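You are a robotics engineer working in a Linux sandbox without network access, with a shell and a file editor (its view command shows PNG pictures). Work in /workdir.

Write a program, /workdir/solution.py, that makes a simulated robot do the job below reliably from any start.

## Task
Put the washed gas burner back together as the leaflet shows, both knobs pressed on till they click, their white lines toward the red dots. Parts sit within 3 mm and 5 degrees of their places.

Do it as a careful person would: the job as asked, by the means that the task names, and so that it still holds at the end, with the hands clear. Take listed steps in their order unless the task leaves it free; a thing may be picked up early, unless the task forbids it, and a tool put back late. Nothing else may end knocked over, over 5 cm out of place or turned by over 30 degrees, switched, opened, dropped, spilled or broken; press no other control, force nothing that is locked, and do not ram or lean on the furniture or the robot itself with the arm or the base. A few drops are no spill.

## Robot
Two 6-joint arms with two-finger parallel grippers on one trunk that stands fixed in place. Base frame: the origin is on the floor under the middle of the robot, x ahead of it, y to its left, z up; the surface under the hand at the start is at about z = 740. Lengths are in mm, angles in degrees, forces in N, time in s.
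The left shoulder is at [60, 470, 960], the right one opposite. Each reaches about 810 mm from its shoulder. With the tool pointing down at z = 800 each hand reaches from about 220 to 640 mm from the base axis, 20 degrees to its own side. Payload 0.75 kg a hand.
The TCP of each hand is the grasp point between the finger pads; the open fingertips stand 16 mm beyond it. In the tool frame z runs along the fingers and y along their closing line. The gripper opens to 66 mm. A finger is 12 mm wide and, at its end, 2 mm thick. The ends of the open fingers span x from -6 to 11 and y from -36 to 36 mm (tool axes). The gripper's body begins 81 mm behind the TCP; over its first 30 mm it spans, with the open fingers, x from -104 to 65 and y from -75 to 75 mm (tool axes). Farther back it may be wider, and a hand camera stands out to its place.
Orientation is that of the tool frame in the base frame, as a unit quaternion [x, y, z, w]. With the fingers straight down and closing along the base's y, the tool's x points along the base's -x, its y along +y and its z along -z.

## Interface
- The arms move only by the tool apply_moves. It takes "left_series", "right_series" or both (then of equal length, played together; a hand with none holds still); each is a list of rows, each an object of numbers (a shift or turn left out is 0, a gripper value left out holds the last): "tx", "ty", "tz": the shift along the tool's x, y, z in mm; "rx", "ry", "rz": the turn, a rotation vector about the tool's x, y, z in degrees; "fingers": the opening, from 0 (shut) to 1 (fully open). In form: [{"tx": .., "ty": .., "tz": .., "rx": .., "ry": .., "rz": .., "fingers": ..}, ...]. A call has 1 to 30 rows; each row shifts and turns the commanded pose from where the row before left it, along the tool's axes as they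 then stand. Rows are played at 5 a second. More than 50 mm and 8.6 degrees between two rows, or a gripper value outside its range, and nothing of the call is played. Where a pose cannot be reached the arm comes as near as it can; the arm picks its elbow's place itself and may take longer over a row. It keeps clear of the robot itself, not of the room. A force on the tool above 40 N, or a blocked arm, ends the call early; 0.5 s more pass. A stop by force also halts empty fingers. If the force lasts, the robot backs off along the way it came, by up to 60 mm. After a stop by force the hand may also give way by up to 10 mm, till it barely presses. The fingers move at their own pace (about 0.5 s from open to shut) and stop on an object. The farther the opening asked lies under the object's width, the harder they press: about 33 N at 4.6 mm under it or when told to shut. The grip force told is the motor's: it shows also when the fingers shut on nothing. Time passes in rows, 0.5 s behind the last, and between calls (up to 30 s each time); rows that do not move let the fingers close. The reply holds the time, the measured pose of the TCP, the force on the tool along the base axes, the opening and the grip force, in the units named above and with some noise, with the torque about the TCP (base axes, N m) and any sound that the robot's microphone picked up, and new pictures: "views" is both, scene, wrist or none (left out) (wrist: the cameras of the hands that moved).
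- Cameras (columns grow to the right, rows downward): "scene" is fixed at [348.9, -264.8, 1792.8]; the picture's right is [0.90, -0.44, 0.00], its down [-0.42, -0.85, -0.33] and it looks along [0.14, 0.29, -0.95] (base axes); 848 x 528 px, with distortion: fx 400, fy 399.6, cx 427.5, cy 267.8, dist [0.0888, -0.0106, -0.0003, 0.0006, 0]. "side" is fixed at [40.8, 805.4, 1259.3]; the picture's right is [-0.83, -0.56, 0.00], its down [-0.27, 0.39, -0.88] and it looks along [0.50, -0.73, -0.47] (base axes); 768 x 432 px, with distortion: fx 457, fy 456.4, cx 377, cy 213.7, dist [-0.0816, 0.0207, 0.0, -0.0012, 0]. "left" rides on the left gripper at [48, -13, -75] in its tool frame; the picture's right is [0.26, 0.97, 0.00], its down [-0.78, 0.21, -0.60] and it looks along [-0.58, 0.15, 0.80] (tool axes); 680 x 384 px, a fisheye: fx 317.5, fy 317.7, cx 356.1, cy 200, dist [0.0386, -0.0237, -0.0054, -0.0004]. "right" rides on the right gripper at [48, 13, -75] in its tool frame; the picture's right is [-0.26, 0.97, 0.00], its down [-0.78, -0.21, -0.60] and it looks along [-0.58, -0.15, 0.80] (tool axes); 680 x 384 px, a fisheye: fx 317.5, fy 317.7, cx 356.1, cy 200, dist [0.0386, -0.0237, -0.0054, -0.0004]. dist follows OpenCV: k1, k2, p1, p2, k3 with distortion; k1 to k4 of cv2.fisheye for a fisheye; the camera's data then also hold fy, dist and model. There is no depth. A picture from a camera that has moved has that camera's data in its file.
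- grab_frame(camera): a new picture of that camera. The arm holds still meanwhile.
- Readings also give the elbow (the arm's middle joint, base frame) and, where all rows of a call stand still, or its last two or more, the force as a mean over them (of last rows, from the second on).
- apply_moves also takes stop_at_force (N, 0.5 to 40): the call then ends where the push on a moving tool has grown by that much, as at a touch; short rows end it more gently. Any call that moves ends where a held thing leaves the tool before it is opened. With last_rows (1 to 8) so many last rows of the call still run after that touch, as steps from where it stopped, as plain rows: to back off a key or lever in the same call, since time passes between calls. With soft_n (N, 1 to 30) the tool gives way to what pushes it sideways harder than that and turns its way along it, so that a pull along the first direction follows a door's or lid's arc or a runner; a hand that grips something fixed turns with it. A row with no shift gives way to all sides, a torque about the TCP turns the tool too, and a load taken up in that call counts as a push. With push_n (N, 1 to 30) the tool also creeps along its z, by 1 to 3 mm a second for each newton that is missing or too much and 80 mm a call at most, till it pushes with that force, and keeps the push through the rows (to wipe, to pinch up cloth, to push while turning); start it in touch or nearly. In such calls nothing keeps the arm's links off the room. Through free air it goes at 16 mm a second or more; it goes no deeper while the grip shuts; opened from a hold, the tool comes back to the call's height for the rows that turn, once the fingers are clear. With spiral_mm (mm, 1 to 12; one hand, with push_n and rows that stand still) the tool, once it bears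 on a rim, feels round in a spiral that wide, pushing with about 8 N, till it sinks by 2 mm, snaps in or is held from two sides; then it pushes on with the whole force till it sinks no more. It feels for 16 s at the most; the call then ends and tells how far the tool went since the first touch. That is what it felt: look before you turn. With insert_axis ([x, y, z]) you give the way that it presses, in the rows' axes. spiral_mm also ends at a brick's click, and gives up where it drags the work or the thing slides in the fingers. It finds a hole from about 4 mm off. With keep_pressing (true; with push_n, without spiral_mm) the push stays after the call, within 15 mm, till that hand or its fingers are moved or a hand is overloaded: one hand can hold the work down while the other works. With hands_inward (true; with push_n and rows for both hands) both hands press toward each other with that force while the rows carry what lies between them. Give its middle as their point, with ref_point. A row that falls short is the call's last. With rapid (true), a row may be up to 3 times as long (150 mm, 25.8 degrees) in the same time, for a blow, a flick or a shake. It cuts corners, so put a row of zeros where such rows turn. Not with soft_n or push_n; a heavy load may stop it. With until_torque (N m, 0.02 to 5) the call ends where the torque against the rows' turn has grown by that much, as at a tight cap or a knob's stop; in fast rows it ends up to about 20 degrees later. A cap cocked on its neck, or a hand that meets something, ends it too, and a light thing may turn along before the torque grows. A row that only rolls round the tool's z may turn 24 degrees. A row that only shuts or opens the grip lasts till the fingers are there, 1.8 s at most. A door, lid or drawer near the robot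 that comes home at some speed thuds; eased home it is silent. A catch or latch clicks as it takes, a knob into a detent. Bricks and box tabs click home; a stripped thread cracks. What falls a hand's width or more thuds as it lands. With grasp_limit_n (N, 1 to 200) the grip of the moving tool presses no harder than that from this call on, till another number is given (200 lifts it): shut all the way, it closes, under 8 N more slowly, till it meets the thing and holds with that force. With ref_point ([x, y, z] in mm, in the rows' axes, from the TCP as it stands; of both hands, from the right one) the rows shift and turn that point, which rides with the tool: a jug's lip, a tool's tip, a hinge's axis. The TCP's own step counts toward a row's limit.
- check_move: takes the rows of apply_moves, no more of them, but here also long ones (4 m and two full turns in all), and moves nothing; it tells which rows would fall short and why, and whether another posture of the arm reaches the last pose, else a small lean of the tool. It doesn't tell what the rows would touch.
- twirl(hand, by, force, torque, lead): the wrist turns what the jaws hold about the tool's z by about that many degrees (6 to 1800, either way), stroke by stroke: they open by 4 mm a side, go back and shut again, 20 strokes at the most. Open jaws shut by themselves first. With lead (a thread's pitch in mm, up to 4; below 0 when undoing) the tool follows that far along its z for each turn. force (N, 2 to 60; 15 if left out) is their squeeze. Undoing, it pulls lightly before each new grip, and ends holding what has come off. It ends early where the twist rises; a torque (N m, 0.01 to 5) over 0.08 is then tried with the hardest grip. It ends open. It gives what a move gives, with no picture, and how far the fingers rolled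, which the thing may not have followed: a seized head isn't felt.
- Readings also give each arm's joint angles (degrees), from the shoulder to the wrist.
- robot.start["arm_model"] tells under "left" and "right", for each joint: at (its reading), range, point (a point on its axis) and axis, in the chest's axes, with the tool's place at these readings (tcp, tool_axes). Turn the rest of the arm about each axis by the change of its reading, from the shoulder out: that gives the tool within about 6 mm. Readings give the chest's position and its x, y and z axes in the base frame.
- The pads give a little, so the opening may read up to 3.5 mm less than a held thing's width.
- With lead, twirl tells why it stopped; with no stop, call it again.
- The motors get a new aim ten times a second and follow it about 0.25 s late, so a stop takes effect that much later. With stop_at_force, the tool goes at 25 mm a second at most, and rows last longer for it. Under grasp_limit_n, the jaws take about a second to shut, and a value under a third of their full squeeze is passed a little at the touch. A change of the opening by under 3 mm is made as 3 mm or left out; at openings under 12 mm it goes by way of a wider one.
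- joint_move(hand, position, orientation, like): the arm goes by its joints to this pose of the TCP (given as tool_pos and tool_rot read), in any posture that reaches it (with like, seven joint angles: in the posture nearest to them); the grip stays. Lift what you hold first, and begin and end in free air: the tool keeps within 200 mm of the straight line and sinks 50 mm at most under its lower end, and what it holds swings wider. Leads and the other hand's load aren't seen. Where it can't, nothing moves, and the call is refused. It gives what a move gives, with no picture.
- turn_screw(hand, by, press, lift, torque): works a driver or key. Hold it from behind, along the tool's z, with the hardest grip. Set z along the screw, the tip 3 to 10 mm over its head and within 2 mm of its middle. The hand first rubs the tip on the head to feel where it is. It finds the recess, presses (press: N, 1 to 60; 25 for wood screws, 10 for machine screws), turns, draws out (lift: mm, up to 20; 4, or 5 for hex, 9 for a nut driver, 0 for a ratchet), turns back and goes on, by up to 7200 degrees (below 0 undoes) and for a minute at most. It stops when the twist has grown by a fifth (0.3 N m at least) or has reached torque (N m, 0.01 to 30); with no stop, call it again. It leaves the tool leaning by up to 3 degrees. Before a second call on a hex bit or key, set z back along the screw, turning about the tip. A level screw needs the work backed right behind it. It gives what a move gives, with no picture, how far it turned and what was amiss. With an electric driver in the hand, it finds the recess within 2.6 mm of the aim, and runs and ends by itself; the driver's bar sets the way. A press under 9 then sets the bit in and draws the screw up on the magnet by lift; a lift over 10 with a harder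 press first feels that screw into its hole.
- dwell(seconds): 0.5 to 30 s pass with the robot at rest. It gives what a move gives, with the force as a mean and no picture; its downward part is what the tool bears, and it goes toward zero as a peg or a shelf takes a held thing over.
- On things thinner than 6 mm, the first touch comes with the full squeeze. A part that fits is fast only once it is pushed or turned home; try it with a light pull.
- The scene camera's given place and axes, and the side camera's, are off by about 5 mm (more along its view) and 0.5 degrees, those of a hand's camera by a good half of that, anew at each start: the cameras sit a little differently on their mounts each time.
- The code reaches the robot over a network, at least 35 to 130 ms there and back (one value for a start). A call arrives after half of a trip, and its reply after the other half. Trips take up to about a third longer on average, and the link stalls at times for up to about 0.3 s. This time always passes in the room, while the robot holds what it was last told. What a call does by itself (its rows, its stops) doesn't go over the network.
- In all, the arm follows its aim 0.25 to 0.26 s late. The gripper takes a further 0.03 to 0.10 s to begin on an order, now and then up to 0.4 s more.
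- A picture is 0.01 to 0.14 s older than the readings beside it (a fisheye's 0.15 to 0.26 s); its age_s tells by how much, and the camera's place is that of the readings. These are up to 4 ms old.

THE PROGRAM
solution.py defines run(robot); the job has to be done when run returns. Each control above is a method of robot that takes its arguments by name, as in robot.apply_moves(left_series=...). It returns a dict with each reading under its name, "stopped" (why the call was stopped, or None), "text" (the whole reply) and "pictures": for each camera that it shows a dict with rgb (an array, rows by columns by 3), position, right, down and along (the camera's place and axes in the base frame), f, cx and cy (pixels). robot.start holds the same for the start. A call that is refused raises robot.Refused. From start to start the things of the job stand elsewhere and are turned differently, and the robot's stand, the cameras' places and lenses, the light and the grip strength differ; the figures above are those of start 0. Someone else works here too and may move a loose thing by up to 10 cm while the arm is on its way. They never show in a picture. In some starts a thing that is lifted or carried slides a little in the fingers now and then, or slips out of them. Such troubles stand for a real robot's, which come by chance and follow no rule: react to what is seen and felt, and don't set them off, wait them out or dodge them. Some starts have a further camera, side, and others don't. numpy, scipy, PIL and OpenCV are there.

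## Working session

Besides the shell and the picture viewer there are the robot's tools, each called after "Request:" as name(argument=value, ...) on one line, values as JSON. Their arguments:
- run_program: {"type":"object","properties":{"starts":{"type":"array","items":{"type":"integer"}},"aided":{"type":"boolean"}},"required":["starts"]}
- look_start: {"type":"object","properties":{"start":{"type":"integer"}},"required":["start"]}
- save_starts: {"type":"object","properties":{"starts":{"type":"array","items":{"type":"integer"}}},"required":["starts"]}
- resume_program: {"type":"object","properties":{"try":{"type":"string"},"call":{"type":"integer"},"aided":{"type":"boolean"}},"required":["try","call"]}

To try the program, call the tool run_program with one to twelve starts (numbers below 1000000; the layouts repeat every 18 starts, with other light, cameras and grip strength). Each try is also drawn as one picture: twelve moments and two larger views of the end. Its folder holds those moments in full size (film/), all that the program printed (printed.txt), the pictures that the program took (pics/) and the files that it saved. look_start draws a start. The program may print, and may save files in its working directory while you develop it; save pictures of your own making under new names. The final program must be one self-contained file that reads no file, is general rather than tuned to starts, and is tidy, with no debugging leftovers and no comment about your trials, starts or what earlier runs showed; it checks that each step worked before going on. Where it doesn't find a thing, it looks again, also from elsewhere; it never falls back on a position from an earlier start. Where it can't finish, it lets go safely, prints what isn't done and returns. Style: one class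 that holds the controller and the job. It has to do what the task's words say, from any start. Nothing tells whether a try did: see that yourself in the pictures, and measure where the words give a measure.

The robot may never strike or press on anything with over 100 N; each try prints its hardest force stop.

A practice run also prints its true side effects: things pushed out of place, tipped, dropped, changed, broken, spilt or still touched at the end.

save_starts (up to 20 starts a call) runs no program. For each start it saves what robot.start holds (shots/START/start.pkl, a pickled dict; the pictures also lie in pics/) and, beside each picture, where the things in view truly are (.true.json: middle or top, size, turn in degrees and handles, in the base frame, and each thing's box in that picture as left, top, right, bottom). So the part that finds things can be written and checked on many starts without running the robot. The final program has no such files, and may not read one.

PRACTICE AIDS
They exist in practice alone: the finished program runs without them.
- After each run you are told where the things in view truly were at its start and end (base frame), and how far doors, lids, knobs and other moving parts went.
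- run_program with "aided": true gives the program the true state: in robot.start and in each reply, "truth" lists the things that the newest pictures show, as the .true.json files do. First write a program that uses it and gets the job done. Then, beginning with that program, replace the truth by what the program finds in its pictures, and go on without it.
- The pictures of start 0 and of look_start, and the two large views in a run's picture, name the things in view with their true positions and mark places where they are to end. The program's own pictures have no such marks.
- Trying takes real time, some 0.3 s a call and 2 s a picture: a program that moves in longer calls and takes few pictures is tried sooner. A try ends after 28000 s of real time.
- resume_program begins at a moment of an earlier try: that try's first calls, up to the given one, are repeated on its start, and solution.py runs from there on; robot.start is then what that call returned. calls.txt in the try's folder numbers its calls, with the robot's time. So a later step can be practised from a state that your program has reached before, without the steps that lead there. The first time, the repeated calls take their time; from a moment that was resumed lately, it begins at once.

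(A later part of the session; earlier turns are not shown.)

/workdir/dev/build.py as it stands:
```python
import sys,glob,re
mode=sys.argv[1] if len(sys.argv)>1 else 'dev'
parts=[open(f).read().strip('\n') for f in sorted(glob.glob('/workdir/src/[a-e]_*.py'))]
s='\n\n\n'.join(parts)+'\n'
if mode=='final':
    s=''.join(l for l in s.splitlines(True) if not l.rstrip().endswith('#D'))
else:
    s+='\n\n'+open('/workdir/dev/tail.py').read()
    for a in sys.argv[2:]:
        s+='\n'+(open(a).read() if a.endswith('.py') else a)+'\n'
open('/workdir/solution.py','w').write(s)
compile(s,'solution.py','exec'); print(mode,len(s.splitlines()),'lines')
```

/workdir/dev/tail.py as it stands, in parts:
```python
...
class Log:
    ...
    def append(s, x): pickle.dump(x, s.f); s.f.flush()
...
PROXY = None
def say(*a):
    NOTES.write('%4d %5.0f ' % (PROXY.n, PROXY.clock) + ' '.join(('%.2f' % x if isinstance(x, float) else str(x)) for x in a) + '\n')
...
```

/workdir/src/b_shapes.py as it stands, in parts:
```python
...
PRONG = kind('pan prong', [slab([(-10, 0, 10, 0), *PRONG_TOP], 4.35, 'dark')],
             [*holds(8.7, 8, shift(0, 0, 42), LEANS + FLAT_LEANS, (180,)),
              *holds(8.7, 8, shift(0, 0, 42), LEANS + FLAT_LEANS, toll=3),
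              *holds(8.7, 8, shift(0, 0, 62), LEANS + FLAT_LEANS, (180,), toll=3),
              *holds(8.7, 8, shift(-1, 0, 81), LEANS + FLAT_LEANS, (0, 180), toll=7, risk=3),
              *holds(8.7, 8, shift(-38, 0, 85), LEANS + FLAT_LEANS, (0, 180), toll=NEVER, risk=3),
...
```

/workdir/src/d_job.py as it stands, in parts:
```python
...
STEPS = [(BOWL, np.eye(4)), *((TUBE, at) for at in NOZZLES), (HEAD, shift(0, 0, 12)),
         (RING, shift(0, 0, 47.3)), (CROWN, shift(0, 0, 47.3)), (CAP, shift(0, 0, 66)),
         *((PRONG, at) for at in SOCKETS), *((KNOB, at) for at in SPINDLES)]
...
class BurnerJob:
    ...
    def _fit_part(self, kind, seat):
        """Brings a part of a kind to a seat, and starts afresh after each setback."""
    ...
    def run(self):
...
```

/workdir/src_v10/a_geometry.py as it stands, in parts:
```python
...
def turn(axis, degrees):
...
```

```bash
cd /workdir; python - <<'E'
import cv2,glob,numpy as np
ims=[]
for k in range(18):
    f=[x for x in glob.glob(f'shots/{k}/pics/*scene*.png')][0]
    im=cv2.resize(cv2.imread(f),(424,264),interpolation=cv2.INTER_AREA); cv2.putText(im,str(k),(5,20),0,0.7,(0,0,255),2); ims.append(im)
ims+= [ims[0]*0]*2
cv2.imwrite('v/f.png',np.vstack([np.hstack(ims[i:i+4]) for i in range(0,20,4)]))
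E
cat > dev/exp_prong.py <<'E'
LIMIT = 2400
class Test(BurnerJob):
    def _put(self, part, move):
        cant, hug = RNG.uniform(-1, 2), RNG.uniform(0, 4.5)
        PRONG.cant, PRONG.hug = turn('y', cant), hug
        say('STRATEGY', float(cant), float(hug))
        super()._put(part, move)
    def _assemble(self):
        for rnd in range(4):
            for kind, seat in STEPS:
                if kind is not PRONG: continue
                if PROXY.clock > 2000: return
                if rnd:
                    part = next(p for p in self.parts if p.kind is PRONG and p.seat is seat)
                    part.seat = None
                    self.again = part
                self._fit_part(kind, seat)
    def _sits(self, part, seat, slack=3.5):
        if getattr(self, 'again', None) is part:
            self.again = None
            return False
        return super()._sits(part, seat, slack)
RNG = None
def main(robot):
    global RNG
    RNG = np.random.default_rng(int(abs(robot.start['left_tool_pos'][0] * 977 + robot.start['right_tool_pos'][1] * 131)))
    Test(robot).run()
E
python dev/build.py dev dev/exp_prong.py
```

```text
dev 1964 lines
```

View /workdir/v/f.png

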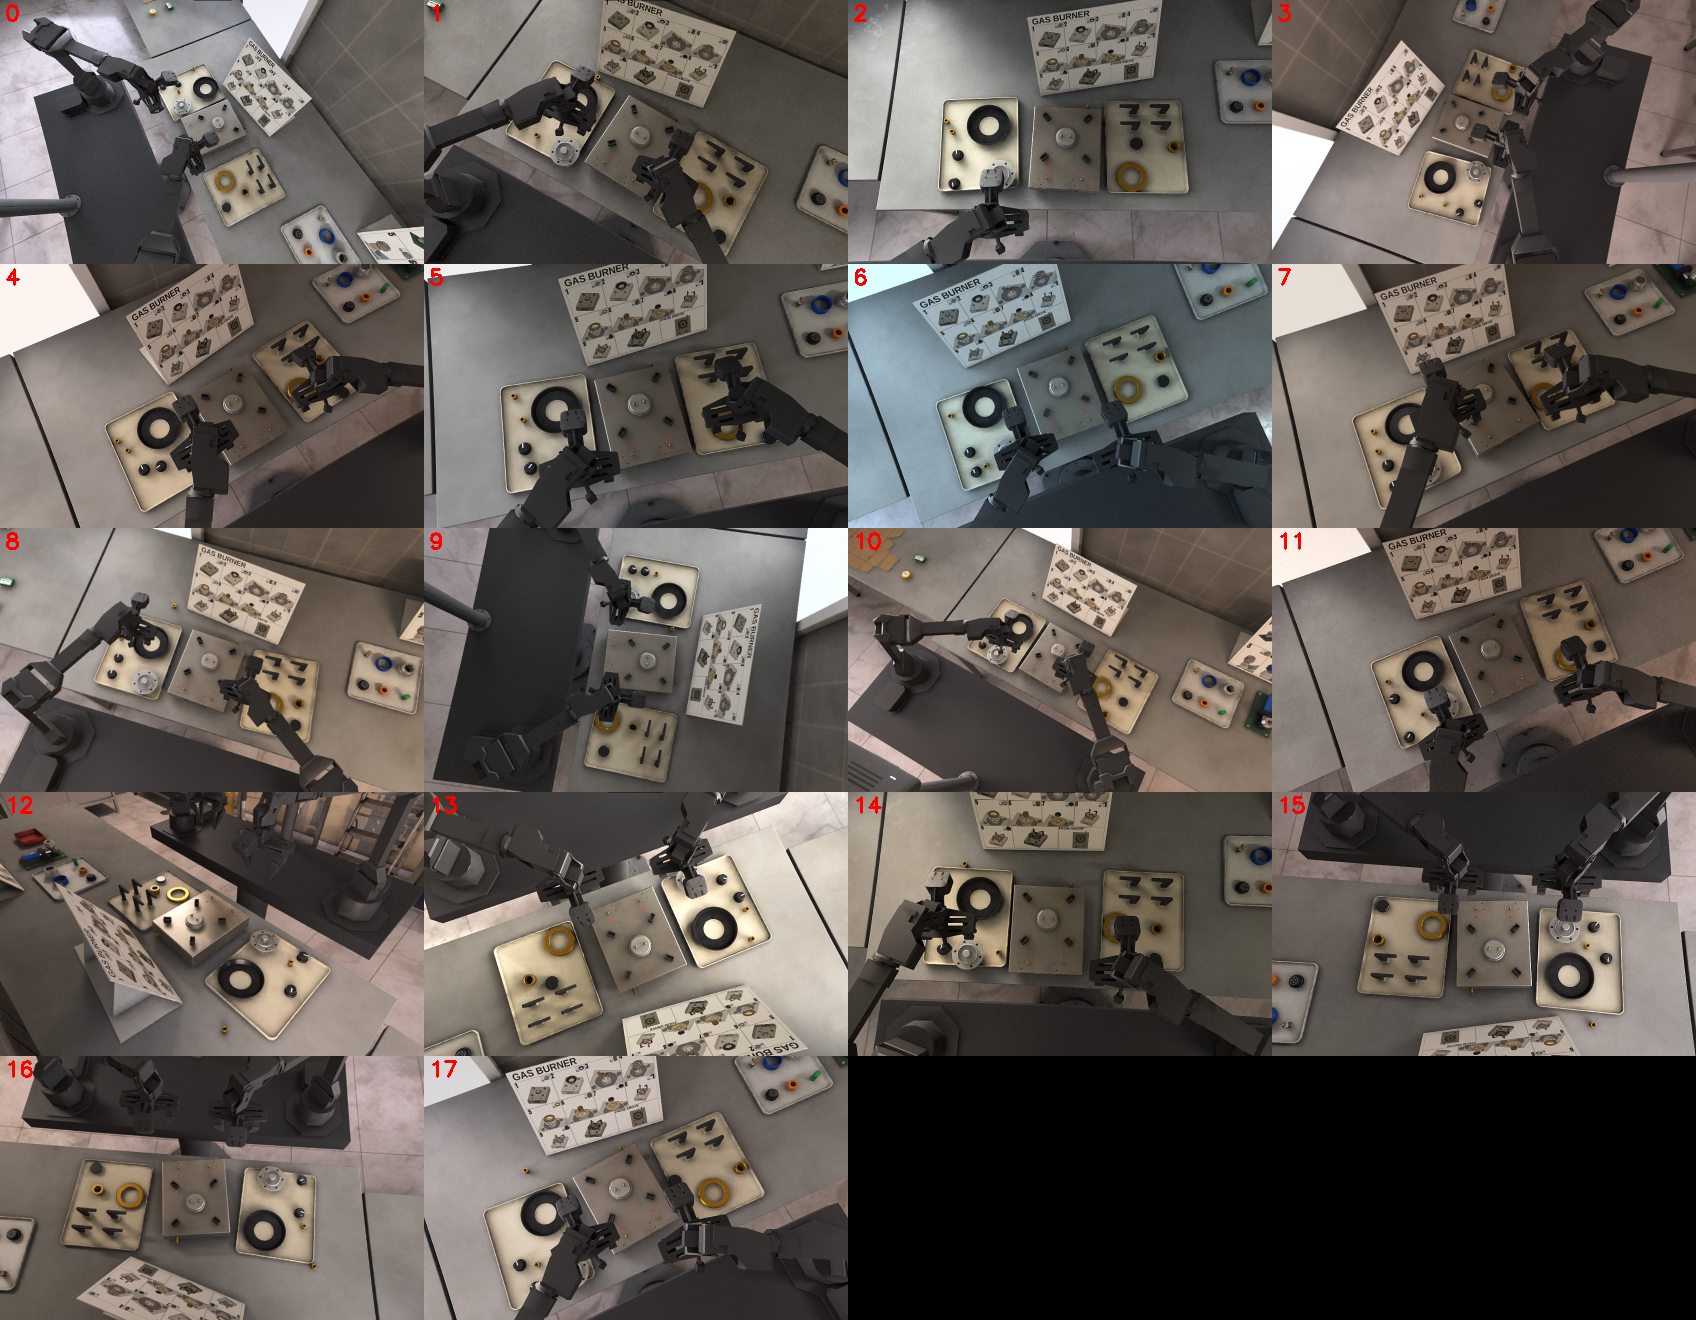

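Request:
run_program(starts=[216,217,219,220,222,224,225,227,229,232], aided=true)

```text
start 216: the program ran to its end; ended at 634 s after 388 calls; force stops 0; side effects: none; picture: runs/023_start216/film.png
truly, at the start (base frame, mm): boiling ring middle [526.0, 70.0, 791.0], turned -91.0 degrees; drip bowl middle [590.0, 328.0, 752.0], turned 6.0 degrees; mixer tube middle [437.0, 372.0, 755.0], turned 122.0 degrees; mixer tube middle [580.0, 477.0, 755.0], turned -45.0 degrees; burner head middle [414.0, 266.0, 770.0], turned 167.0 degrees; flame ring middle [448.0, -206.0, 750.0], turned -90.0 degrees; burner crown middle [512.0, -294.0, 757.0], turned -177.0 degrees; burner cap middle [398.0, -317.0, 752.0], turned 37.0 degrees; pan prong middle [578.0, -202.0, 790.0], turned -90.0 degrees; pan prong middle [638.0, -202.0, 790.0], turned -90.0 degrees; pan prong middle [578.0, -302.0, 790.0], turned -90.0 degrees; pan prong middle [638.0, -302.0, 790.0], turned -90.0 degrees; gas knob middle [367.0, 447.0, 756.0], turned 42.0 degrees; gas knob middle [455.0, 425.0, 756.0], turned -88.0 degrees; cream bowl tray middle [501.0, 352.0, 746.0], turned -88.0 degrees; cream prong tray middle [523.0, -261.0, 751.0], turned -90.0 degrees
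truly, at the end (base frame, mm): boiling ring middle [526.0, 70.0, 791.0], turned -91.0 degrees; drip bowl middle [590.0, 328.0, 752.0], turned 6.0 degrees; mixer tube middle [437.0, 372.0, 755.0], turned 122.0 degrees; mixer tube middle [580.0, 477.0, 755.0], turned -45.0 degrees; burner head middle [414.0, 266.0, 770.0], turned 167.0 degrees; flame ring middle [447.0, -206.0, 750.0], turned -90.0 degrees; burner crown middle [511.0, -294.0, 757.0], turned -177.0 degrees; burner cap middle [396.0, -317.0, 752.0], turned 37.0 degrees; pan prong middle [595.0, 17.0, 855.0], turned -46.0 degrees; pan prong middle [495.0, 122.0, 855.0], turned 134.0 degrees; pan prong middle [492.0, 19.0, 855.0], turned -136.0 degrees; pan prong middle [597.0, 120.0, 855.0], turned 44.0 degrees; gas knob middle [367.0, 447.0, 756.0], turned 42.0 degrees; gas knob middle [455.0, 425.0, 756.0], turned -88.0 degrees; cream bowl tray middle [501.0, 352.0, 746.0], turned -88.0 degrees; burner leaflet middle [831.0, 126.0, 873.0], turned -79.0 degrees
Traceback (most recent call last):
  File "solution.py", line 1931, in run
    main(PROXY)
    ~~~~^^^^^^^
  File "solution.py", line 1963, in main
    Test(robot).run()
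    ~~~~~~~~~~~~~~~^^
  File "solution.py", line 1865, in run
    self._assemble()
    ~~~~~~~~~~~~~~^^
  File "solution.py", line 1950, in _assemble
    part = next(p for p in self.parts if p.kind is PRONG and p.seat is seat)
StopIteration

start 217: the program ran to its end; ended at 587 s after 356 calls; force stops 0; side effects: none; picture: runs/023_start217/film.png
truly, at the start (base frame, mm): boiling ring middle [467.0, 96.0, 791.0], turned -93.0 degrees; drip bowl middle [510.0, 370.0, 752.0], turned -90.0 degrees; mixer tube middle [331.0, 425.0, 755.0], turned 106.0 degrees; mixer tube middle [626.0, 351.0, 751.0], turned 173.0 degrees; burner head middle [326.0, 303.0, 770.0], turned -179.0 degrees; flame ring middle [405.0, -163.0, 750.0], turned -174.0 degrees; burner crown middle [443.0, -257.0, 757.0], turned 173.0 degrees; burner cap middle [326.0, -273.0, 752.0], turned 3.0 degrees; pan prong middle [508.0, -134.0, 790.0], turned -93.0 degrees; pan prong middle [567.0, -137.0, 790.0], turned -93.0 degrees; pan prong middle [502.0, -234.0, 790.0], turned -93.0 degrees; pan prong middle [562.0, -237.0, 790.0], turned -93.0 degrees; gas knob middle [349.0, 500.0, 756.0], turned 43.0 degrees; gas knob middle [407.0, 475.0, 756.0], turned -90.0 degrees; cream prong tray middle [450.0, -191.0, 751.0], turned -93.0 degrees; cream bowl tray middle [450.0, 400.0, 746.0], turned -90.0 degrees
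truly, at the end (base frame, mm): boiling ring middle [467.0, 96.0, 791.0], turned -93.0 degrees; drip bowl middle [510.0, 370.0, 752.0], turned -90.0 degrees; mixer tube middle [331.0, 425.0, 755.0], turned 106.0 degrees; mixer tube middle [626.0, 351.0, 751.0], turned 173.0 degrees; burner head middle [326.0, 303.0, 770.0], turned -179.0 degrees; flame ring middle [404.0, -164.0, 750.0], turned -174.0 degrees; burner crown middle [442.0, -258.0, 757.0], turned 173.0 degrees; burner cap middle [325.0, -274.0, 752.0], turned 3.0 degrees; pan prong middle [534.0, 40.0, 855.0], turned -48.0 degrees; pan prong middle [437.0, 150.0, 856.0], turned 132.0 degrees; pan prong middle [540.0, 144.0, 855.0], turned 42.0 degrees; pan prong middle [431.0, 47.0, 855.0], turned -138.0 degrees; gas knob middle [349.0, 500.0, 756.0], turned 43.0 degrees; gas knob middle [407.0, 475.0, 756.0], turned -90.0 degrees; cream bowl tray middle [450.0, 400.0, 746.0], turned -90.0 degrees; cream prong tray middle [448.0, -191.0, 751.0], turned -93.0 degrees
Traceback (most recent call last):
  File "solution.py", line 1931, in run
    main(PROXY)
    ~~~~^^^^^^^
  File "solution.py", line 1963, in main
    Test(robot).run()
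    ~~~~~~~~~~~~~~~^^
  File "solution.py", line 1865, in run
    self._assemble()
    ~~~~~~~~~~~~~~^^
  File "solution.py", line 1950, in _assemble
    part = next(p for p in self.parts if p.kind is PRONG and p.seat is seat)
StopIteration

start 219: the program ran to its end; ended at 791 s after 450 calls; force stops 0; side effects: none; picture: runs/023_start219/film.png
truly, at the start (base frame, mm): boiling ring middle [475.0, -8.0, 791.0], turned -90.0 degrees; drip bowl middle [506.0, 264.0, 752.0], turned -85.0 degrees; mixer tube middle [437.0, 370.0, 755.0], turned 21.0 degrees; mixer tube middle [556.0, 371.0, 755.0], turned 101.0 degrees; burner head middle [355.0, 184.0, 770.0], turned 7.0 degrees; flame ring middle [375.0, -248.0, 750.0], turned -144.0 degrees; burner crown middle [363.0, -381.0, 757.0], turned -79.0 degrees; burner cap middle [298.0, -367.0, 753.0], turned -110.0 degrees; pan prong middle [504.0, -227.0, 790.0], turned -93.0 degrees; pan prong middle [564.0, -230.0, 790.0], turned -93.0 degrees; pan prong middle [499.0, -326.0, 790.0], turned -93.0 degrees; pan prong middle [558.0, -330.0, 790.0], turned -93.0 degrees; gas knob middle [298.0, 316.0, 756.0], turned 154.0 degrees; gas knob middle [364.0, 380.0, 756.0], turned -42.0 degrees; cream bowl tray middle [444.0, 288.0, 746.0], turned -85.0 degrees; cream prong tray middle [446.0, -283.0, 751.0], turned -93.0 degrees
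truly, at the end (base frame, mm): boiling ring middle [475.0, -8.0, 791.0], turned -90.0 degrees; drip bowl middle [506.0, 264.0, 752.0], turned -85.0 degrees; mixer tube middle [437.0, 370.0, 755.0], turned 21.0 degrees; mixer tube middle [556.0, 371.0, 755.0], turned 101.0 degrees; burner head middle [355.0, 184.0, 770.0], turned 7.0 degrees; flame ring middle [375.0, -248.0, 750.0], turned -144.0 degrees; burner crown middle [362.0, -381.0, 757.0], turned -79.0 degrees; burner cap middle [298.0, -367.0, 753.0], turned -110.0 degrees; pan prong middle [545.0, -60.0, 856.0], turned -45.0 degrees; pan prong middle [443.0, 44.0, 856.0], turned 135.0 degrees; pan prong middle [546.0, 43.0, 855.0], turned 45.0 degrees; pan prong middle [441.0, -61.0, 856.0], turned -135.0 degrees; gas knob middle [298.0, 316.0, 756.0], turned 154.0 degrees; gas knob middle [364.0, 380.0, 756.0], turned -42.0 degrees; cream bowl tray middle [444.0, 288.0, 746.0], turned -85.0 degrees; cream prong tray middle [446.0, -283.0, 751.0], turned -93.0 degrees
Traceback (most recent call last):
  File "solution.py", line 1931, in run
    main(PROXY)
    ~~~~^^^^^^^
  File "solution.py", line 1963, in main
    Test(robot).run()
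    ~~~~~~~~~~~~~~~^^
  File "solution.py", line 1865, in run
    self._assemble()
    ~~~~~~~~~~~~~~^^
  File "solution.py", line 1950, in _assemble
    part = next(p for p in self.parts if p.kind is PRONG and p.seat is seat)
StopIteration

start 220: the program ran to its end; ended at 669 s after 404 calls; force stops 0; side effects: none; picture: runs/023_start220/film.png
truly, at the start (base frame, mm): boiling ring middle [475.0, 111.0, 791.0], turned -88.0 degrees; drip bowl middle [560.0, 370.0, 752.0], turned -90.0 degrees; mixer tube middle [540.0, 495.0, 755.0], turned -90.0 degrees; mixer tube middle [587.0, 512.0, 755.0], turned 14.0 degrees; burner head middle [415.0, 304.0, 770.0], turned -178.0 degrees; flame ring middle [435.0, -145.0, 750.0], turned 155.0 degrees; burner crown middle [503.0, -264.0, 757.0], turned -128.0 degrees; burner cap middle [357.0, -264.0, 753.0], turned 59.0 degrees; pan prong middle [549.0, -147.0, 790.0], turned -85.0 degrees; pan prong middle [609.0, -142.0, 790.0], turned -85.0 degrees; pan prong middle [557.0, -247.0, 790.0], turned -85.0 degrees; pan prong middle [617.0, -242.0, 790.0], turned -85.0 degrees; gas knob middle [440.0, 421.0, 756.0], turned 7.0 degrees; gas knob middle [457.0, 475.0, 756.0], turned -90.0 degrees; cream prong tray middle [499.0, -211.0, 751.0], turned -85.0 degrees; cream bowl tray middle [500.0, 400.0, 746.0], turned -90.0 degrees
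truly, at the end (base frame, mm): boiling ring middle [475.0, 111.0, 791.0], turned -88.0 degrees; drip bowl middle [560.0, 370.0, 752.0], turned -90.0 degrees; mixer tube middle [540.0, 495.0, 755.0], turned -90.0 degrees; mixer tube middle [587.0, 512.0, 755.0], turned 14.0 degrees; burner head middle [415.0, 304.0, 770.0], turned -178.0 degrees; flame ring middle [434.0, -145.0, 750.0], turned 155.0 degrees; burner crown middle [502.0, -264.0, 757.0], turned -128.0 degrees; burner cap middle [355.0, -264.0, 753.0], turned 59.0 degrees; pan prong middle [548.0, 60.0, 856.0], turned -42.0 degrees; pan prong middle [440.0, 162.0, 856.0], turned 137.0 degrees; pan prong middle [443.0, 58.0, 856.0], turned -133.0 degrees; pan prong middle [544.0, 165.0, 855.0], turned 47.0 degrees; gas knob middle [440.0, 421.0, 756.0], turned 7.0 degrees; gas knob middle [457.0, 475.0, 756.0], turned -90.0 degrees; cream bowl tray middle [500.0, 400.0, 746.0], turned -90.0 degrees; cream prong tray middle [497.0, -212.0, 751.0], turned -85.0 degrees
Traceback (most recent call last):
  File "solution.py", line 1931, in run
    main(PROXY)
    ~~~~^^^^^^^
  File "solution.py", line 1963, in main
    Test(robot).run()
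    ~~~~~~~~~~~~~~~^^
  File "solution.py", line 1865, in run
    self._assemble()
    ~~~~~~~~~~~~~~^^
  File "solution.py", line 1950, in _assemble
    part = next(p for p in self.parts if p.kind is PRONG and p.seat is seat)
StopIteration

start 222: the program ran to its end; ended at 668 s after 422 calls; force stops 0; side effects: none; picture: runs/023_start222/film.png
truly, at the start (base frame, mm): boiling ring middle [470.0, -47.0, 791.0], turned -92.0 degrees; drip bowl middle [526.0, 225.0, 752.0], turned -12.0 degrees; mixer tube middle [329.0, 289.0, 755.0], turned -115.0 degrees; mixer tube middle [538.0, 343.0, 755.0], turned -92.0 degrees; burner head middle [343.0, 200.0, 770.0], turned -92.0 degrees; flame ring middle [393.0, -275.0, 750.0], turned -94.0 degrees; burner crown middle [461.0, -424.0, 757.0], turned 176.0 degrees; burner cap middle [376.0, -401.0, 752.0], turned -176.0 degrees; pan prong middle [505.0, -270.0, 790.0], turned -90.0 degrees; pan prong middle [565.0, -270.0, 790.0], turned -90.0 degrees; pan prong middle [505.0, -370.0, 790.0], turned -90.0 degrees; pan prong middle [565.0, -370.0, 790.0], turned -90.0 degrees; gas knob middle [322.0, 331.0, 756.0], turned -92.0 degrees; gas knob middle [394.0, 328.0, 756.0], turned -92.0 degrees; cream bowl tray middle [435.0, 252.0, 746.0], turned -92.0 degrees; cream prong tray middle [450.0, -330.0, 751.0], turned -90.0 degrees
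truly, at the end (base frame, mm): boiling ring middle [470.0, -47.0, 791.0], turned -92.0 degrees; drip bowl middle [526.0, 225.0, 752.0], turned -12.0 degrees; mixer tube middle [329.0, 289.0, 755.0], turned -115.0 degrees; mixer tube middle [538.0, 343.0, 755.0], turned -92.0 degrees; burner head middle [343.0, 200.0, 770.0], turned -92.0 degrees; flame ring middle [392.0, -275.0, 750.0], turned -94.0 degrees; burner crown middle [460.0, -424.0, 757.0], turned 176.0 degrees; burner cap middle [375.0, -401.0, 752.0], turned -176.0 degrees; pan prong middle [540.0, -101.0, 855.0], turned -47.0 degrees; pan prong middle [439.0, 5.0, 855.0], turned 133.0 degrees; pan prong middle [435.0, -99.0, 856.0], turned -136.0 degrees; pan prong middle [542.0, 2.0, 855.0], turned 43.0 degrees; gas knob middle [322.0, 331.0, 756.0], turned -92.0 degrees; gas knob middle [394.0, 328.0, 756.0], turned -92.0 degrees; cream bowl tray middle [435.0, 252.0, 746.0], turned -92.0 degrees; cream prong tray middle [449.0, -330.0, 751.0], turned -90.0 degrees
Traceback (most recent call last):
  File "solution.py", line 1931, in run
    main(PROXY)
    ~~~~^^^^^^^
  File "solution.py", line 1963, in main
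    Test(robot).run()
    ~~~~~~~~~~~~~~~^^
  File "solution.py", line 1865, in run
    self._assemble()
    ~~~~~~~~~~~~~~^^
  File "solution.py", line 1950, in _assemble
    part = next(p for p in self.parts if p.kind is PRONG and p.seat is seat)
StopIteration

start 224: the program ran to its end; ended at 112 s after 70 calls; force stops 0; side effects: none; picture: runs/023_start224/film.png
truly, at the start (base frame, mm): boiling ring middle [465.0, 55.0, 791.0], turned -93.0 degrees; drip bowl middle [510.0, 320.0, 752.0], turned -90.0 degrees; mixer tube middle [490.0, 445.0, 755.0], turned -90.0 degrees; mixer tube middle [697.0, 283.0, 751.0], turned -140.0 degrees; burner head middle [339.0, 279.0, 770.0], turned -123.0 degrees; flame ring middle [401.0, -223.0, 750.0], turned 81.0 degrees; burner crown middle [437.0, -326.0, 757.0], turned -85.0 degrees; burner cap middle [352.0, -333.0, 752.0], turned -85.0 degrees; pan prong middle [506.0, -186.0, 790.0], turned -85.0 degrees; pan prong middle [566.0, -181.0, 790.0], turned -85.0 degrees; pan prong middle [514.0, -285.0, 790.0], turned -85.0 degrees; pan prong middle [574.0, -281.0, 790.0], turned -85.0 degrees; gas knob middle [335.0, 425.0, 756.0], turned -90.0 degrees; gas knob middle [407.0, 425.0, 756.0], turned -90.0 degrees; cream bowl tray middle [450.0, 350.0, 746.0], turned -90.0 degrees; cream prong tray middle [456.0, -249.0, 751.0], turned -85.0 degrees
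truly, at the end (base frame, mm): boiling ring middle [465.0, 55.0, 791.0], turned -93.0 degrees; drip bowl middle [510.0, 320.0, 752.0], turned -90.0 degrees; mixer tube middle [490.0, 445.0, 755.0], turned -90.0 degrees; mixer tube middle [697.0, 283.0, 751.0], turned -140.0 degrees; burner head middle [339.0, 279.0, 770.0], turned -123.0 degrees; flame ring middle [401.0, -223.0, 750.0], turned 81.0 degrees; burner crown middle [437.0, -326.0, 757.0], turned -85.0 degrees; burner cap middle [352.0, -333.0, 752.0], turned -85.0 degrees; pan prong middle [506.0, -186.0, 790.0], turned -85.0 degrees; pan prong middle [566.0, -181.0, 790.0], turned -85.0 degrees; pan prong middle [514.0, -285.0, 790.0], turned -85.0 degrees; pan prong middle [574.0, -281.0, 790.0], turned -85.0 degrees; gas knob middle [335.0, 425.0, 756.0], turned -90.0 degrees; gas knob middle [407.0, 425.0, 756.0], turned -90.0 degrees; new cartridge middle [585.0, -710.0, 764.0], turned -90.0 degrees; swirl ring middle [590.0, -630.0, 754.0], turned -90.0 degrees
Not done: the right camera does not find the base; not fitted: drip bowl, burner head, mixer tube, mixer tube, knob, knob, pan prong, pan prong, pan prong, pan prong, flame ring, burner crown, burner cap.

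start 225: the program ran to its end; ended at 515 s after 351 calls; force stops 0; side effects: none; picture: runs/023_start225/film.png
truly, at the start (base frame, mm): boiling ring middle [443.0, -56.0, 791.0], turned -87.0 degrees; drip bowl middle [512.0, 224.0, 752.0], turned -92.0 degrees; mixer tube middle [443.0, 328.0, 755.0], turned -23.0 degrees; mixer tube middle [544.0, 104.0, 751.0], turned 113.0 degrees; burner head middle [348.0, 199.0, 770.0], turned -151.0 degrees; flame ring middle [340.0, -308.0, 750.0], turned -167.0 degrees; burner crown middle [446.0, -320.0, 757.0], turned 179.0 degrees; burner cap middle [346.0, -430.0, 752.0], turned -76.0 degrees; pan prong middle [505.0, -313.0, 790.0], turned -93.0 degrees; pan prong middle [565.0, -316.0, 790.0], turned -93.0 degrees; pan prong middle [500.0, -413.0, 790.0], turned -93.0 degrees; pan prong middle [560.0, -416.0, 790.0], turned -93.0 degrees; gas knob middle [340.0, 334.0, 756.0], turned -92.0 degrees; gas knob middle [395.0, 335.0, 756.0], turned -100.0 degrees; cream prong tray middle [447.0, -370.0, 751.0], turned -93.0 degrees; cream bowl tray middle [453.0, 255.0, 746.0], turned -92.0 degrees
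truly, at the end (base frame, mm): boiling ring middle [443.0, -56.0, 791.0], turned -87.0 degrees; drip bowl middle [512.0, 224.0, 752.0], turned -92.0 degrees; mixer tube middle [443.0, 328.0, 755.0], turned -23.0 degrees; mixer tube middle [544.0, 104.0, 751.0], turned 113.0 degrees; burner head middle [348.0, 199.0, 770.0], turned -151.0 degrees; flame ring middle [340.0, -308.0, 750.0], turned -167.0 degrees; burner crown middle [446.0, -320.0, 757.0], turned 179.0 degrees; burner cap middle [346.0, -430.0, 752.0], turned -76.0 degrees; pan prong middle [516.0, -104.0, 855.0], turned -42.0 degrees; pan prong middle [413.0, -109.0, 855.0], turned -132.0 degrees; pan prong middle [407.0, -5.0, 856.0], turned 138.0 degrees; pan prong middle [511.0, -1.0, 855.0], turned 48.0 degrees; gas knob middle [340.0, 334.0, 756.0], turned -92.0 degrees; gas knob middle [395.0, 335.0, 756.0], turned -100.0 degrees; cream bowl tray middle [453.0, 255.0, 746.0], turned -92.0 degrees; burner leaflet middle [754.0, -29.0, 873.0], turned -92.0 degrees
Traceback (most recent call last):
  File "solution.py", line 1931, in run
    main(PROXY)
    ~~~~^^^^^^^
  File "solution.py", line 1963, in main
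    Test(robot).run()
    ~~~~~~~~~~~~~~~^^
  File "solution.py", line 1865, in run
    self._assemble()
    ~~~~~~~~~~~~~~^^
  File "solution.py", line 1950, in _assemble
    part = next(p for p in self.parts if p.kind is PRONG and p.seat is seat)
StopIteration

start 227: the program ran to its end; ended at 589 s after 365 calls; force stops 0; side effects: none; picture: runs/023_start227/film.png
truly, at the start (base frame, mm): boiling ring middle [568.0, 65.0, 791.0], turned -89.0 degrees; drip bowl middle [624.0, 315.0, 752.0], turned -90.0 degrees; mixer tube middle [480.0, 370.0, 755.0], turned 26.0 degrees; mixer tube middle [637.0, 442.0, 755.0], turned -170.0 degrees; burner head middle [474.0, 290.0, 770.0], turned -90.0 degrees; flame ring middle [455.0, -194.0, 750.0], turned -100.0 degrees; burner crown middle [536.0, -315.0, 757.0], turned -164.0 degrees; burner cap middle [450.0, -309.0, 752.0], turned -20.0 degrees; pan prong middle [616.0, -181.0, 790.0], turned -96.0 degrees; pan prong middle [676.0, -188.0, 790.0], turned -96.0 degrees; pan prong middle [605.0, -281.0, 790.0], turned -96.0 degrees; pan prong middle [665.0, -288.0, 790.0], turned -96.0 degrees; gas knob middle [429.0, 443.0, 756.0], turned -144.0 degrees; gas knob middle [573.0, 444.0, 756.0], turned -19.0 degrees; cream prong tray middle [555.0, -234.0, 751.0], turned -96.0 degrees
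truly, at the end (base frame, mm): boiling ring middle [568.0, 65.0, 791.0], turned -89.0 degrees; drip bowl middle [624.0, 315.0, 752.0], turned -90.0 degrees; mixer tube middle [480.0, 370.0, 755.0], turned 26.0 degrees; mixer tube middle [637.0, 442.0, 755.0], turned -170.0 degrees; burner head middle [458.0, 315.0, 770.0], turned -90.0 degrees; flame ring middle [452.0, -195.0, 750.0], turned -100.0 degrees; burner crown middle [532.0, -316.0, 757.0], turned -164.0 degrees; burner cap middle [446.0, -310.0, 752.0], turned -20.0 degrees; pan prong middle [639.0, 15.0, 856.0], turned -44.0 degrees; pan prong middle [535.0, 116.0, 855.0], turned 136.0 degrees; pan prong middle [637.0, 118.0, 855.0], turned 46.0 degrees; pan prong middle [535.0, 13.0, 856.0], turned -134.0 degrees; gas knob middle [429.0, 443.0, 756.0], turned -144.0 degrees; gas knob middle [573.0, 444.0, 756.0], turned -19.0 degrees; cream bowl tray middle [564.0, 345.0, 746.0], turned -90.0 degrees; cream prong tray middle [552.0, -236.0, 751.0], turned -97.0 degrees
Traceback (most recent call last):
  File "solution.py", line 1931, in run
    main(PROXY)
    ~~~~^^^^^^^
  File "solution.py", line 1963, in main
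    Test(robot).run()
    ~~~~~~~~~~~~~~~^^
  File "solution.py", line 1865, in run
    self._assemble()
    ~~~~~~~~~~~~~~^^
  File "solution.py", line 1950, in _assemble
    part = next(p for p in self.parts if p.kind is PRONG and p.seat is seat)
StopIteration

start 229: the program ran to its end; ended at 666 s after 411 calls; force stops 0; side effects: none; picture: runs/023_start229/film.png
truly, at the start (base frame, mm): boiling ring middle [461.0, -37.0, 791.0], turned -88.0 degrees; drip bowl middle [506.0, 223.0, 752.0], turned -88.0 degrees; mixer tube middle [483.0, 347.0, 755.0], turned -88.0 degrees; mixer tube middle [582.0, 322.0, 755.0], turned 89.0 degrees; burner head middle [325.0, 208.0, 770.0], turned 12.0 degrees; flame ring middle [361.0, -278.0, 750.0], turned -66.0 degrees; burner crown middle [449.0, -406.0, 757.0], turned 138.0 degrees; burner cap middle [484.0, -342.0, 752.0], turned -2.0 degrees; pan prong middle [524.0, -294.0, 790.0], turned -90.0 degrees; pan prong middle [584.0, -293.0, 790.0], turned -90.0 degrees; pan prong middle [525.0, -394.0, 790.0], turned -90.0 degrees; pan prong middle [585.0, -393.0, 790.0], turned -90.0 degrees; gas knob middle [356.0, 316.0, 756.0], turned -37.0 degrees; gas knob middle [435.0, 347.0, 756.0], turned 6.0 degrees; cream bowl tray middle [446.0, 251.0, 746.0], turned -88.0 degrees; cream prong tray middle [470.0, -354.0, 751.0], turned -90.0 degrees
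truly, at the end (base frame, mm): boiling ring middle [461.0, -37.0, 791.0], turned -88.0 degrees; drip bowl middle [506.0, 223.0, 752.0], turned -88.0 degrees; mixer tube middle [483.0, 347.0, 755.0], turned -88.0 degrees; mixer tube middle [582.0, 322.0, 755.0], turned 89.0 degrees; burner head middle [325.0, 208.0, 770.0], turned 12.0 degrees; flame ring middle [362.0, -278.0, 750.0], turned -66.0 degrees; burner crown middle [419.0, -347.0, 757.0], turned 143.0 degrees; burner cap middle [484.0, -342.0, 752.0], turned -2.0 degrees; pan prong middle [534.0, -87.0, 856.0], turned -43.0 degrees; pan prong middle [428.0, 14.0, 856.0], turned 137.0 degrees; pan prong middle [429.0, -91.0, 856.0], turned -133.0 degrees; pan prong middle [530.0, 17.0, 856.0], turned 47.0 degrees; gas knob middle [356.0, 316.0, 756.0], turned -37.0 degrees; gas knob middle [435.0, 347.0, 756.0], turned 6.0 degrees; cream bowl tray middle [446.0, 251.0, 746.0], turned -88.0 degrees; cream prong tray middle [470.0, -353.0, 751.0], turned -90.0 degrees
Traceback (most recent call last):
  File "solution.py", line 1931, in run
    main(PROXY)
    ~~~~^^^^^^^
  File "solution.py", line 1963, in main
    Test(robot).run()
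    ~~~~~~~~~~~~~~~^^
  File "solution.py", line 1865, in run
    self._assemble()
    ~~~~~~~~~~~~~~^^
  File "solution.py", line 1950, in _assemble
    part = next(p for p in self.parts if p.kind is PRONG and p.seat is seat)
StopIteration

start 232: the program ran to its end; ended at 717 s after 430 calls; force stops 0; side effects: none; picture: runs/023_start232/film.png
truly, at the start (base frame, mm): boiling ring middle [430.0, 58.0, 791.0], turned -82.0 degrees; drip bowl middle [513.0, 311.0, 752.0], turned -13.0 degrees; mixer tube middle [487.0, 449.0, 755.0], turned -94.0 degrees; mixer tube middle [623.0, 479.0, 751.0], turned -65.0 degrees; burner head middle [319.0, 330.0, 770.0], turned 87.0 degrees; flame ring middle [419.0, -187.0, 750.0], turned -68.0 degrees; burner crown middle [409.0, -303.0, 757.0], turned -47.0 degrees; burner cap middle [321.0, -332.0, 752.0], turned 118.0 degrees; pan prong middle [508.0, -200.0, 790.0], turned -91.0 degrees; pan prong middle [568.0, -201.0, 790.0], turned -91.0 degrees; pan prong middle [506.0, -300.0, 790.0], turned -91.0 degrees; pan prong middle [565.0, -301.0, 790.0], turned -91.0 degrees; gas knob middle [309.0, 450.0, 756.0], turned -148.0 degrees; gas knob middle [437.0, 438.0, 756.0], turned -12.0 degrees; cream prong tray middle [451.0, -258.0, 751.0], turned -91.0 degrees; cream bowl tray middle [441.0, 357.0, 746.0], turned -94.0 degrees
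truly, at the end (base frame, mm): boiling ring middle [430.0, 58.0, 791.0], turned -82.0 degrees; drip bowl middle [513.0, 311.0, 752.0], turned -13.0 degrees; mixer tube middle [487.0, 449.0, 755.0], turned -94.0 degrees; mixer tube middle [623.0, 479.0, 751.0], turned -65.0 degrees; burner head middle [319.0, 330.0, 770.0], turned 87.0 degrees; flame ring middle [419.0, -187.0, 750.0], turned -68.0 degrees; burner crown middle [409.0, -303.0, 757.0], turned -47.0 degrees; burner cap middle [321.0, -332.0, 752.0], turned 118.0 degrees; pan prong middle [508.0, 16.0, 856.0], turned -37.0 degrees; pan prong middle [391.0, 105.0, 855.0], turned 143.0 degrees; pan prong middle [405.0, 2.0, 856.0], turned -127.0 degrees; pan prong middle [494.0, 119.0, 856.0], turned 53.0 degrees; gas knob middle [309.0, 450.0, 756.0], turned -148.0 degrees; gas knob middle [437.0, 438.0, 756.0], turned -12.0 degrees; cream bowl tray middle [441.0, 357.0, 746.0], turned -94.0 degrees; cream prong tray middle [451.0, -258.0, 751.0], turned -91.0 degrees
Traceback (most recent call last):
  File "solution.py", line 1931, in run
    main(PROXY)
    ~~~~^^^^^^^
  File "solution.py", line 1963, in main
    Test(robot).run()
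    ~~~~~~~~~~~~~~~^^
  File "solution.py", line 1865, in run
    self._assemble()
    ~~~~~~~~~~~~~~^^
  File "solution.py", line 1950, in _assemble
    part = next(p for p in self.parts if p.kind is PRONG and p.seat is seat)
StopIteration
```

```bash
cd /workdir; cat runs/023_start224/notes.txt | grep -v '   move' | head -50; ls runs/023_start224/pics | head -8; cat dev/p; cat dev/replay.py
```

```text
   8    27 base right 0.27 159 [-15.15  28.29 -19.81  -3.55   0.44   7.37]
  10    30 base right 0.11 168 [32.41 41.72 18.65  1.95 -2.25  0.27]
  12    33 base right 0.25 166 [-26.78  37.26 -12.59   3.52   3.93  12.55]
  14    34 base right 0.19 165 [-30.38  30.26 -10.75  -1.93   0.28  12.19]
  16    36 base right 0.25 161 [-32.28  30.52 -13.92  -0.43   3.22  12.85]
  18    38 base right 0.23 157 [-25.99   0.5    3.78  -0.09   0.04  -4.37]
  20    40 base right 0.22 160 [-32.89  30.24 -13.02  -0.85   3.03  12.94]
  22    42 base right 0.25 165 [-34.47  30.14 -12.85  -1.     3.6   13.39]
  24    43 base right 0.27 161 [-32.08  30.37 -15.39  -1.98   2.78  12.79]
  26    45 base right 0.31 154 [ -7.15  39.32 -32.41  -2.05   3.33   7.62]
  28    47 base right 0.26 155 [-22.76   4.23   4.11  -0.02  -2.05  -4.64]
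  30    49 base right 0.21 156 [-25.61   1.41   3.14   0.48   0.67  -3.74]
  32    50 base right 0.22 156 [-26.52   0.41   3.84   0.28   0.6   -3.86]
  34    52 base right 0.24 161 [-37.6  -13.04  14.1   -1.78  -1.38  -7.07]
  41    75 base right 0.31 148 [36.29 53.93 -7.16  3.72  1.34 -5.95]
  43    79 base right 0.28 146 [-29.49 -56.67   5.25  -0.82  -1.48   9.27]
  45    82 base right 0.31 127 [ 44.4   54.36 -14.91   3.58   1.95  -9.57]
  47    84 base right 0.24 148 [-9.95 52.96  4.    6.69  0.3  -7.5 ]
  49    86 base right 0.26 151 [-11.84  52.65   4.53   7.     0.28  -7.12]
  51    88 base right 0.26 163 [-5.36 46.57 -4.41 -1.8   0.14  0.92]
  53    89 base right 0.27 153 [17.34 53.92  1.32  3.64  1.17 -4.35]
  55    91 base right 0.29 151 [16.22 54.22  0.73  4.27  1.94 -4.06]
  57    93 base right 0.25 150 [19.63 53.79 -0.47  3.09  1.06 -4.34]
  59    94 base right 0.24 162 [-5.43 46.76 -3.07 -1.7   0.32  0.96]
  61    96 base right 0.28 151 [17.04 53.94  0.44  3.63  1.73 -4.15]
  63    98 base right 0.26 162 [-7.33 45.65 -3.39 -1.82  0.32  0.93]
  65   100 base right 0.31 156 [ 9.31 49.46  1.42  4.5   0.74 -1.95]
  67   102 base right 0.34 149 [41.93 54.57 -9.9   4.36  0.9  -4.68]
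  70   112 cpu 17.83
000_left.json
000_left.png
000_right.json
000_right.png
000_scene.json
000_scene.png
000_side.json
000_side.png
#!/bin/bash
# dev/p RUN n1 n2 ... : tile raw pictures of those calls (nearest later grab) into v/f.png; Z=zoom C=cols
cd /workdir/dev; python - "$@" <<'P'
import sys,os
from replay import *
L=runlog(sys.argv[1]); ims=[]; z=float(os.environ.get('Z',1))
for a in sys.argv[2:]:
    n=int(a)
    while not L[n][2].get('pictures'): n+=1
    r=thawpics(L[n][2]); im=list(r['pictures'].values())[0]['rgb']
    im=(255*(im/255.)**0.7).astype(np.uint8); im=cv2.resize(im,(int(680*z),int(384*z)),interpolation=cv2.INTER_CUBIC)
    cv2.putText(im,str(n),(4,14),0,0.5,(255,255,0),1); ims.append(im)
save('f',tile(ims,int(os.environ.get('C',2))))
P
from lib import *
import lib
def rlog(name):
    L=runlog(name)
    return L
def thawpics(r):
    r=dict(r); r['pictures']={c:{k:(cv2.imdecode(v,cv2.IMREAD_UNCHANGED) if k=='rgb' and v.ndim<3 else v) for k,v in p.items()} for c,p in (r.get('pictures') or {}).items()}
    return r
class Done(Exception): pass
class Mock:
    class Refused(Exception): pass
    def __init__(s,L,n=0,stop=None):
        s.L=L; s.n=n; s.start=thawpics(L[0][2]); s.stop=stop or len(L)-1; s.sent=[]
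    def __getattr__(s,name):
        def call(**kw):
            if s.n>=s.stop: raise Done('end of log')
            s.n+=1; n,k,r=s.L[s.n]
            if n!=name: raise Done(f'diverged at {s.n}: {name} vs {n}')
            if 'refused' in r: raise s.Refused(r['refused'])
            return thawpics(r)
        return call
KINDS = dict(BOWL=BOWL, TUBE=TUBE, HEAD=HEAD, RING=RING, CROWN=CROWN, CAP=CAP, PRONG=PRONG, KNOB=KNOB)
def thaw(b):
    import io
    class U(pickle.Unpickler):
        def persistent_load(s, n): return KINDS[n]
    return U(io.BytesIO(b)).load()
def rundir(name): return f'/workdir/runs/{name}' if os.path.isdir(f'/workdir/runs/{name}') else sorted(glob.glob(f'/workdir/runs/{name}*'))[-1]
def job(name,check=None,stop=None,verbose=True):
    L=runlog(name); M=Mock(L,stop=stop)
    lib.say=(lambda *a: print(M.n,*[('%.2f'%x if isinstance(x,float) else x) for x in a])) if verbose else (lambda *a:None)
    lib.checkpoint=lambda *a:None
    if check is None: return BurnerJob(M),M
    n,b=pickle.load(open(rundir(name)+'/check.pkl','rb'))[check]
    J=BurnerJob.__new__(BurnerJob); J.__dict__.update(thaw(b)); J.robot=M; M.n=n
    return J,M
def commands(L):
    """True commanded joints after each call, from the rows."""
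    cmd={h:None for h in SHOULDERS}; out=[]
    rd=lambda r,h: np.array(r[h+'_joint angles'])[[0,1,3,4,5,6]]*JOINT_SIGNS[h]
    for h in cmd: cmd[h]=forward(h,rd(L[0][2],h))
    for i,(n,k,r) in enumerate(L):
        if 'refused' in r: continue
        if n=='joint_move':
            T=shift(k['position']); T[:3,:3]=Rotation.from_quat(k['orientation']).as_matrix(); cmd[k['hand']]=T
            out.append((i,k['hand'],backward(k['hand'],T)[None],rd(r,k['hand']),r))
        if n=='apply_moves':
            for h in cmd:
                if h+'_series' in k:
                    Q=[backward(h,cmd[h])]
                    for row in k[h+'_series']:
                        cmd[h]=cmd[h]@twist([row.get(a,0) for a in ROW]); Q.append(backward(h,cmd[h]))
                    out.append((i,h,np.array(Q),rd(r,h),r))
    return out
FITS=[]
_fit=lib.fit
def spy(M):
    def f(picture,shape,expected,cov,start=None,others=(),reaches=(5,3,2,1.5),**k):
        r=_fit(picture,shape,expected,cov,start,others,reaches,**k); FITS.append((M.n,picture,shape,expected,r)); return r
    lib.fit=f
def sheet(calls,z=1,crop=None,cols=2,name='f',gamma=0.7,expected=True):
    ims=[]
    for n in calls:
        F=[f for f in FITS if f[0]==n]
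        if not F: continue
        im=show(F[0][1],[f[4] for f in F],z,gamma)
        if expected:
            for f in F: overlay(im,f[1],f[2],f[3],z,(255,255,0))
        if crop: im=im[crop[1]*z:crop[3]*z,crop[0]*z:crop[2]*z].copy()
        cv2.putText(im,str(n),(4,14),0,0.5,(255,255,255),1); ims.append(im)
    save(name,tile(ims,cols))
def resumed(name,stop=None,verbose=True):
    """Job as it stood at the start of a resumed try."""
    import re,base64,zlib
    src=open(rundir(name)+'/solution.py').read(); L=runlog(name)
    m=re.search(r"b64decode\(b'([^']*)'",src)
    if not m:
        J,M=job(name,stop=stop,verbose=verbose); spy(M); return J,M
    n=int(re.search(r'robot.n = (\d+)',src).group(1)); L=[L[0]]*n+L
    M=Mock(L,n,stop)
    lib.say=(lambda *a: print(M.n,*[('%.2f'%x if isinstance(x,float) else x) for x in a])) if verbose else (lambda *a:None)
    lib.checkpoint=lambda *a:None
    J=BurnerJob.__new__(BurnerJob); J.__dict__.update(thaw(zlib.decompress(base64.b64decode(m.group(1))))); J.robot=M; spy(M)
    return J,M
def play(f,*a):
    try: f(*a)
    except (Done,Setback) as e: print('ended:',repr(e))
def replay_body(run,stop=None):
    import re
    J,M=resumed(run,stop)
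    src=open(rundir(run)+'/solution.py').read()
    body=src[src.index('job.robot = robot; robot.n'):].split('\n',1)[1]
    import textwrap
    g=dict(vars(lib)); g.update(job=J,robot=M,say=lib.say,checkpoint=lambda *a:None)
    play(exec,textwrap.dedent(body),g)
    return J,M
def fromcheck(run,check,stop,verbose=False):
    J,M=job(run,check,stop=stop,verbose=verbose); spy(M)
    play(J._assemble)
    return J,M
HELD=[]
def spy_held():
    orig=BurnerJob._measure_held
    def f(self,arm,picture):
        before=self._tool(arm)@arm.held.grip
        orig(self,arm,picture); HELD.append((self.robot.n,picture,arm.held.kind,before,arm.held.pose.copy(),self._tool(arm),self.base,arm.held.grasp,self._screens(arm.held)))
    BurnerJob._measure_held=f
def heldsheet(calls,z=2,crop=(200,0,540,330),cols=2):
    ims=[]
    for n in calls:
        h=[h for h in HELD if h[0]==n][0]
        im=show(h[1],[],z); overlay(im,h[1],h[2].shape,h[3],z,(255,255,0)); overlay(im,h[1],h[2].shape,h[4],z,(0,255,0)); overlay(im,h[1],BASE,h[6],z,(255,0,0))
        if crop: im=im[crop[1]*z:crop[3]*z,crop[0]*z:crop[2]*z].copy()
        cv2.putText(im,str(n),(4,14),0,0.5,(255,255,255),1); ims.append(im)
    save('f',tile(ims,cols))
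def with_drops(run):
    """Makes _pick repeat the harness's deliberate drops of that run."""
    import re
    marks={int(l.split()[0]) for l in open(rundir(run)+'/notes.txt') if 'TESTDROP' in l}
    orig=getattr(BurnerJob,'_pick0',BurnerJob._pick); BurnerJob._pick0=orig
    def f(self,part,move):
        orig(self,part,move); arm=move.arm
        if arm.held and self.robot.n+1 in marks:
            self._play(arm,[],None,1); arm.command=arm.joints+lags(arm.name,arm.joints)[0]
            arm.held,part.dropped,part.known=None,True,False
            self._play(arm,[],part.hold.width+16,rest=3); part.pose=self._grounded(part.kind,part.pose)
            raise Setback('test drop')
    BurnerJob._pick=f
_fromcheck=fromcheck
def fromcheck(run,check,stop,verbose=False):
    with_drops(run); return _fromcheck(run,check,stop,verbose)
```

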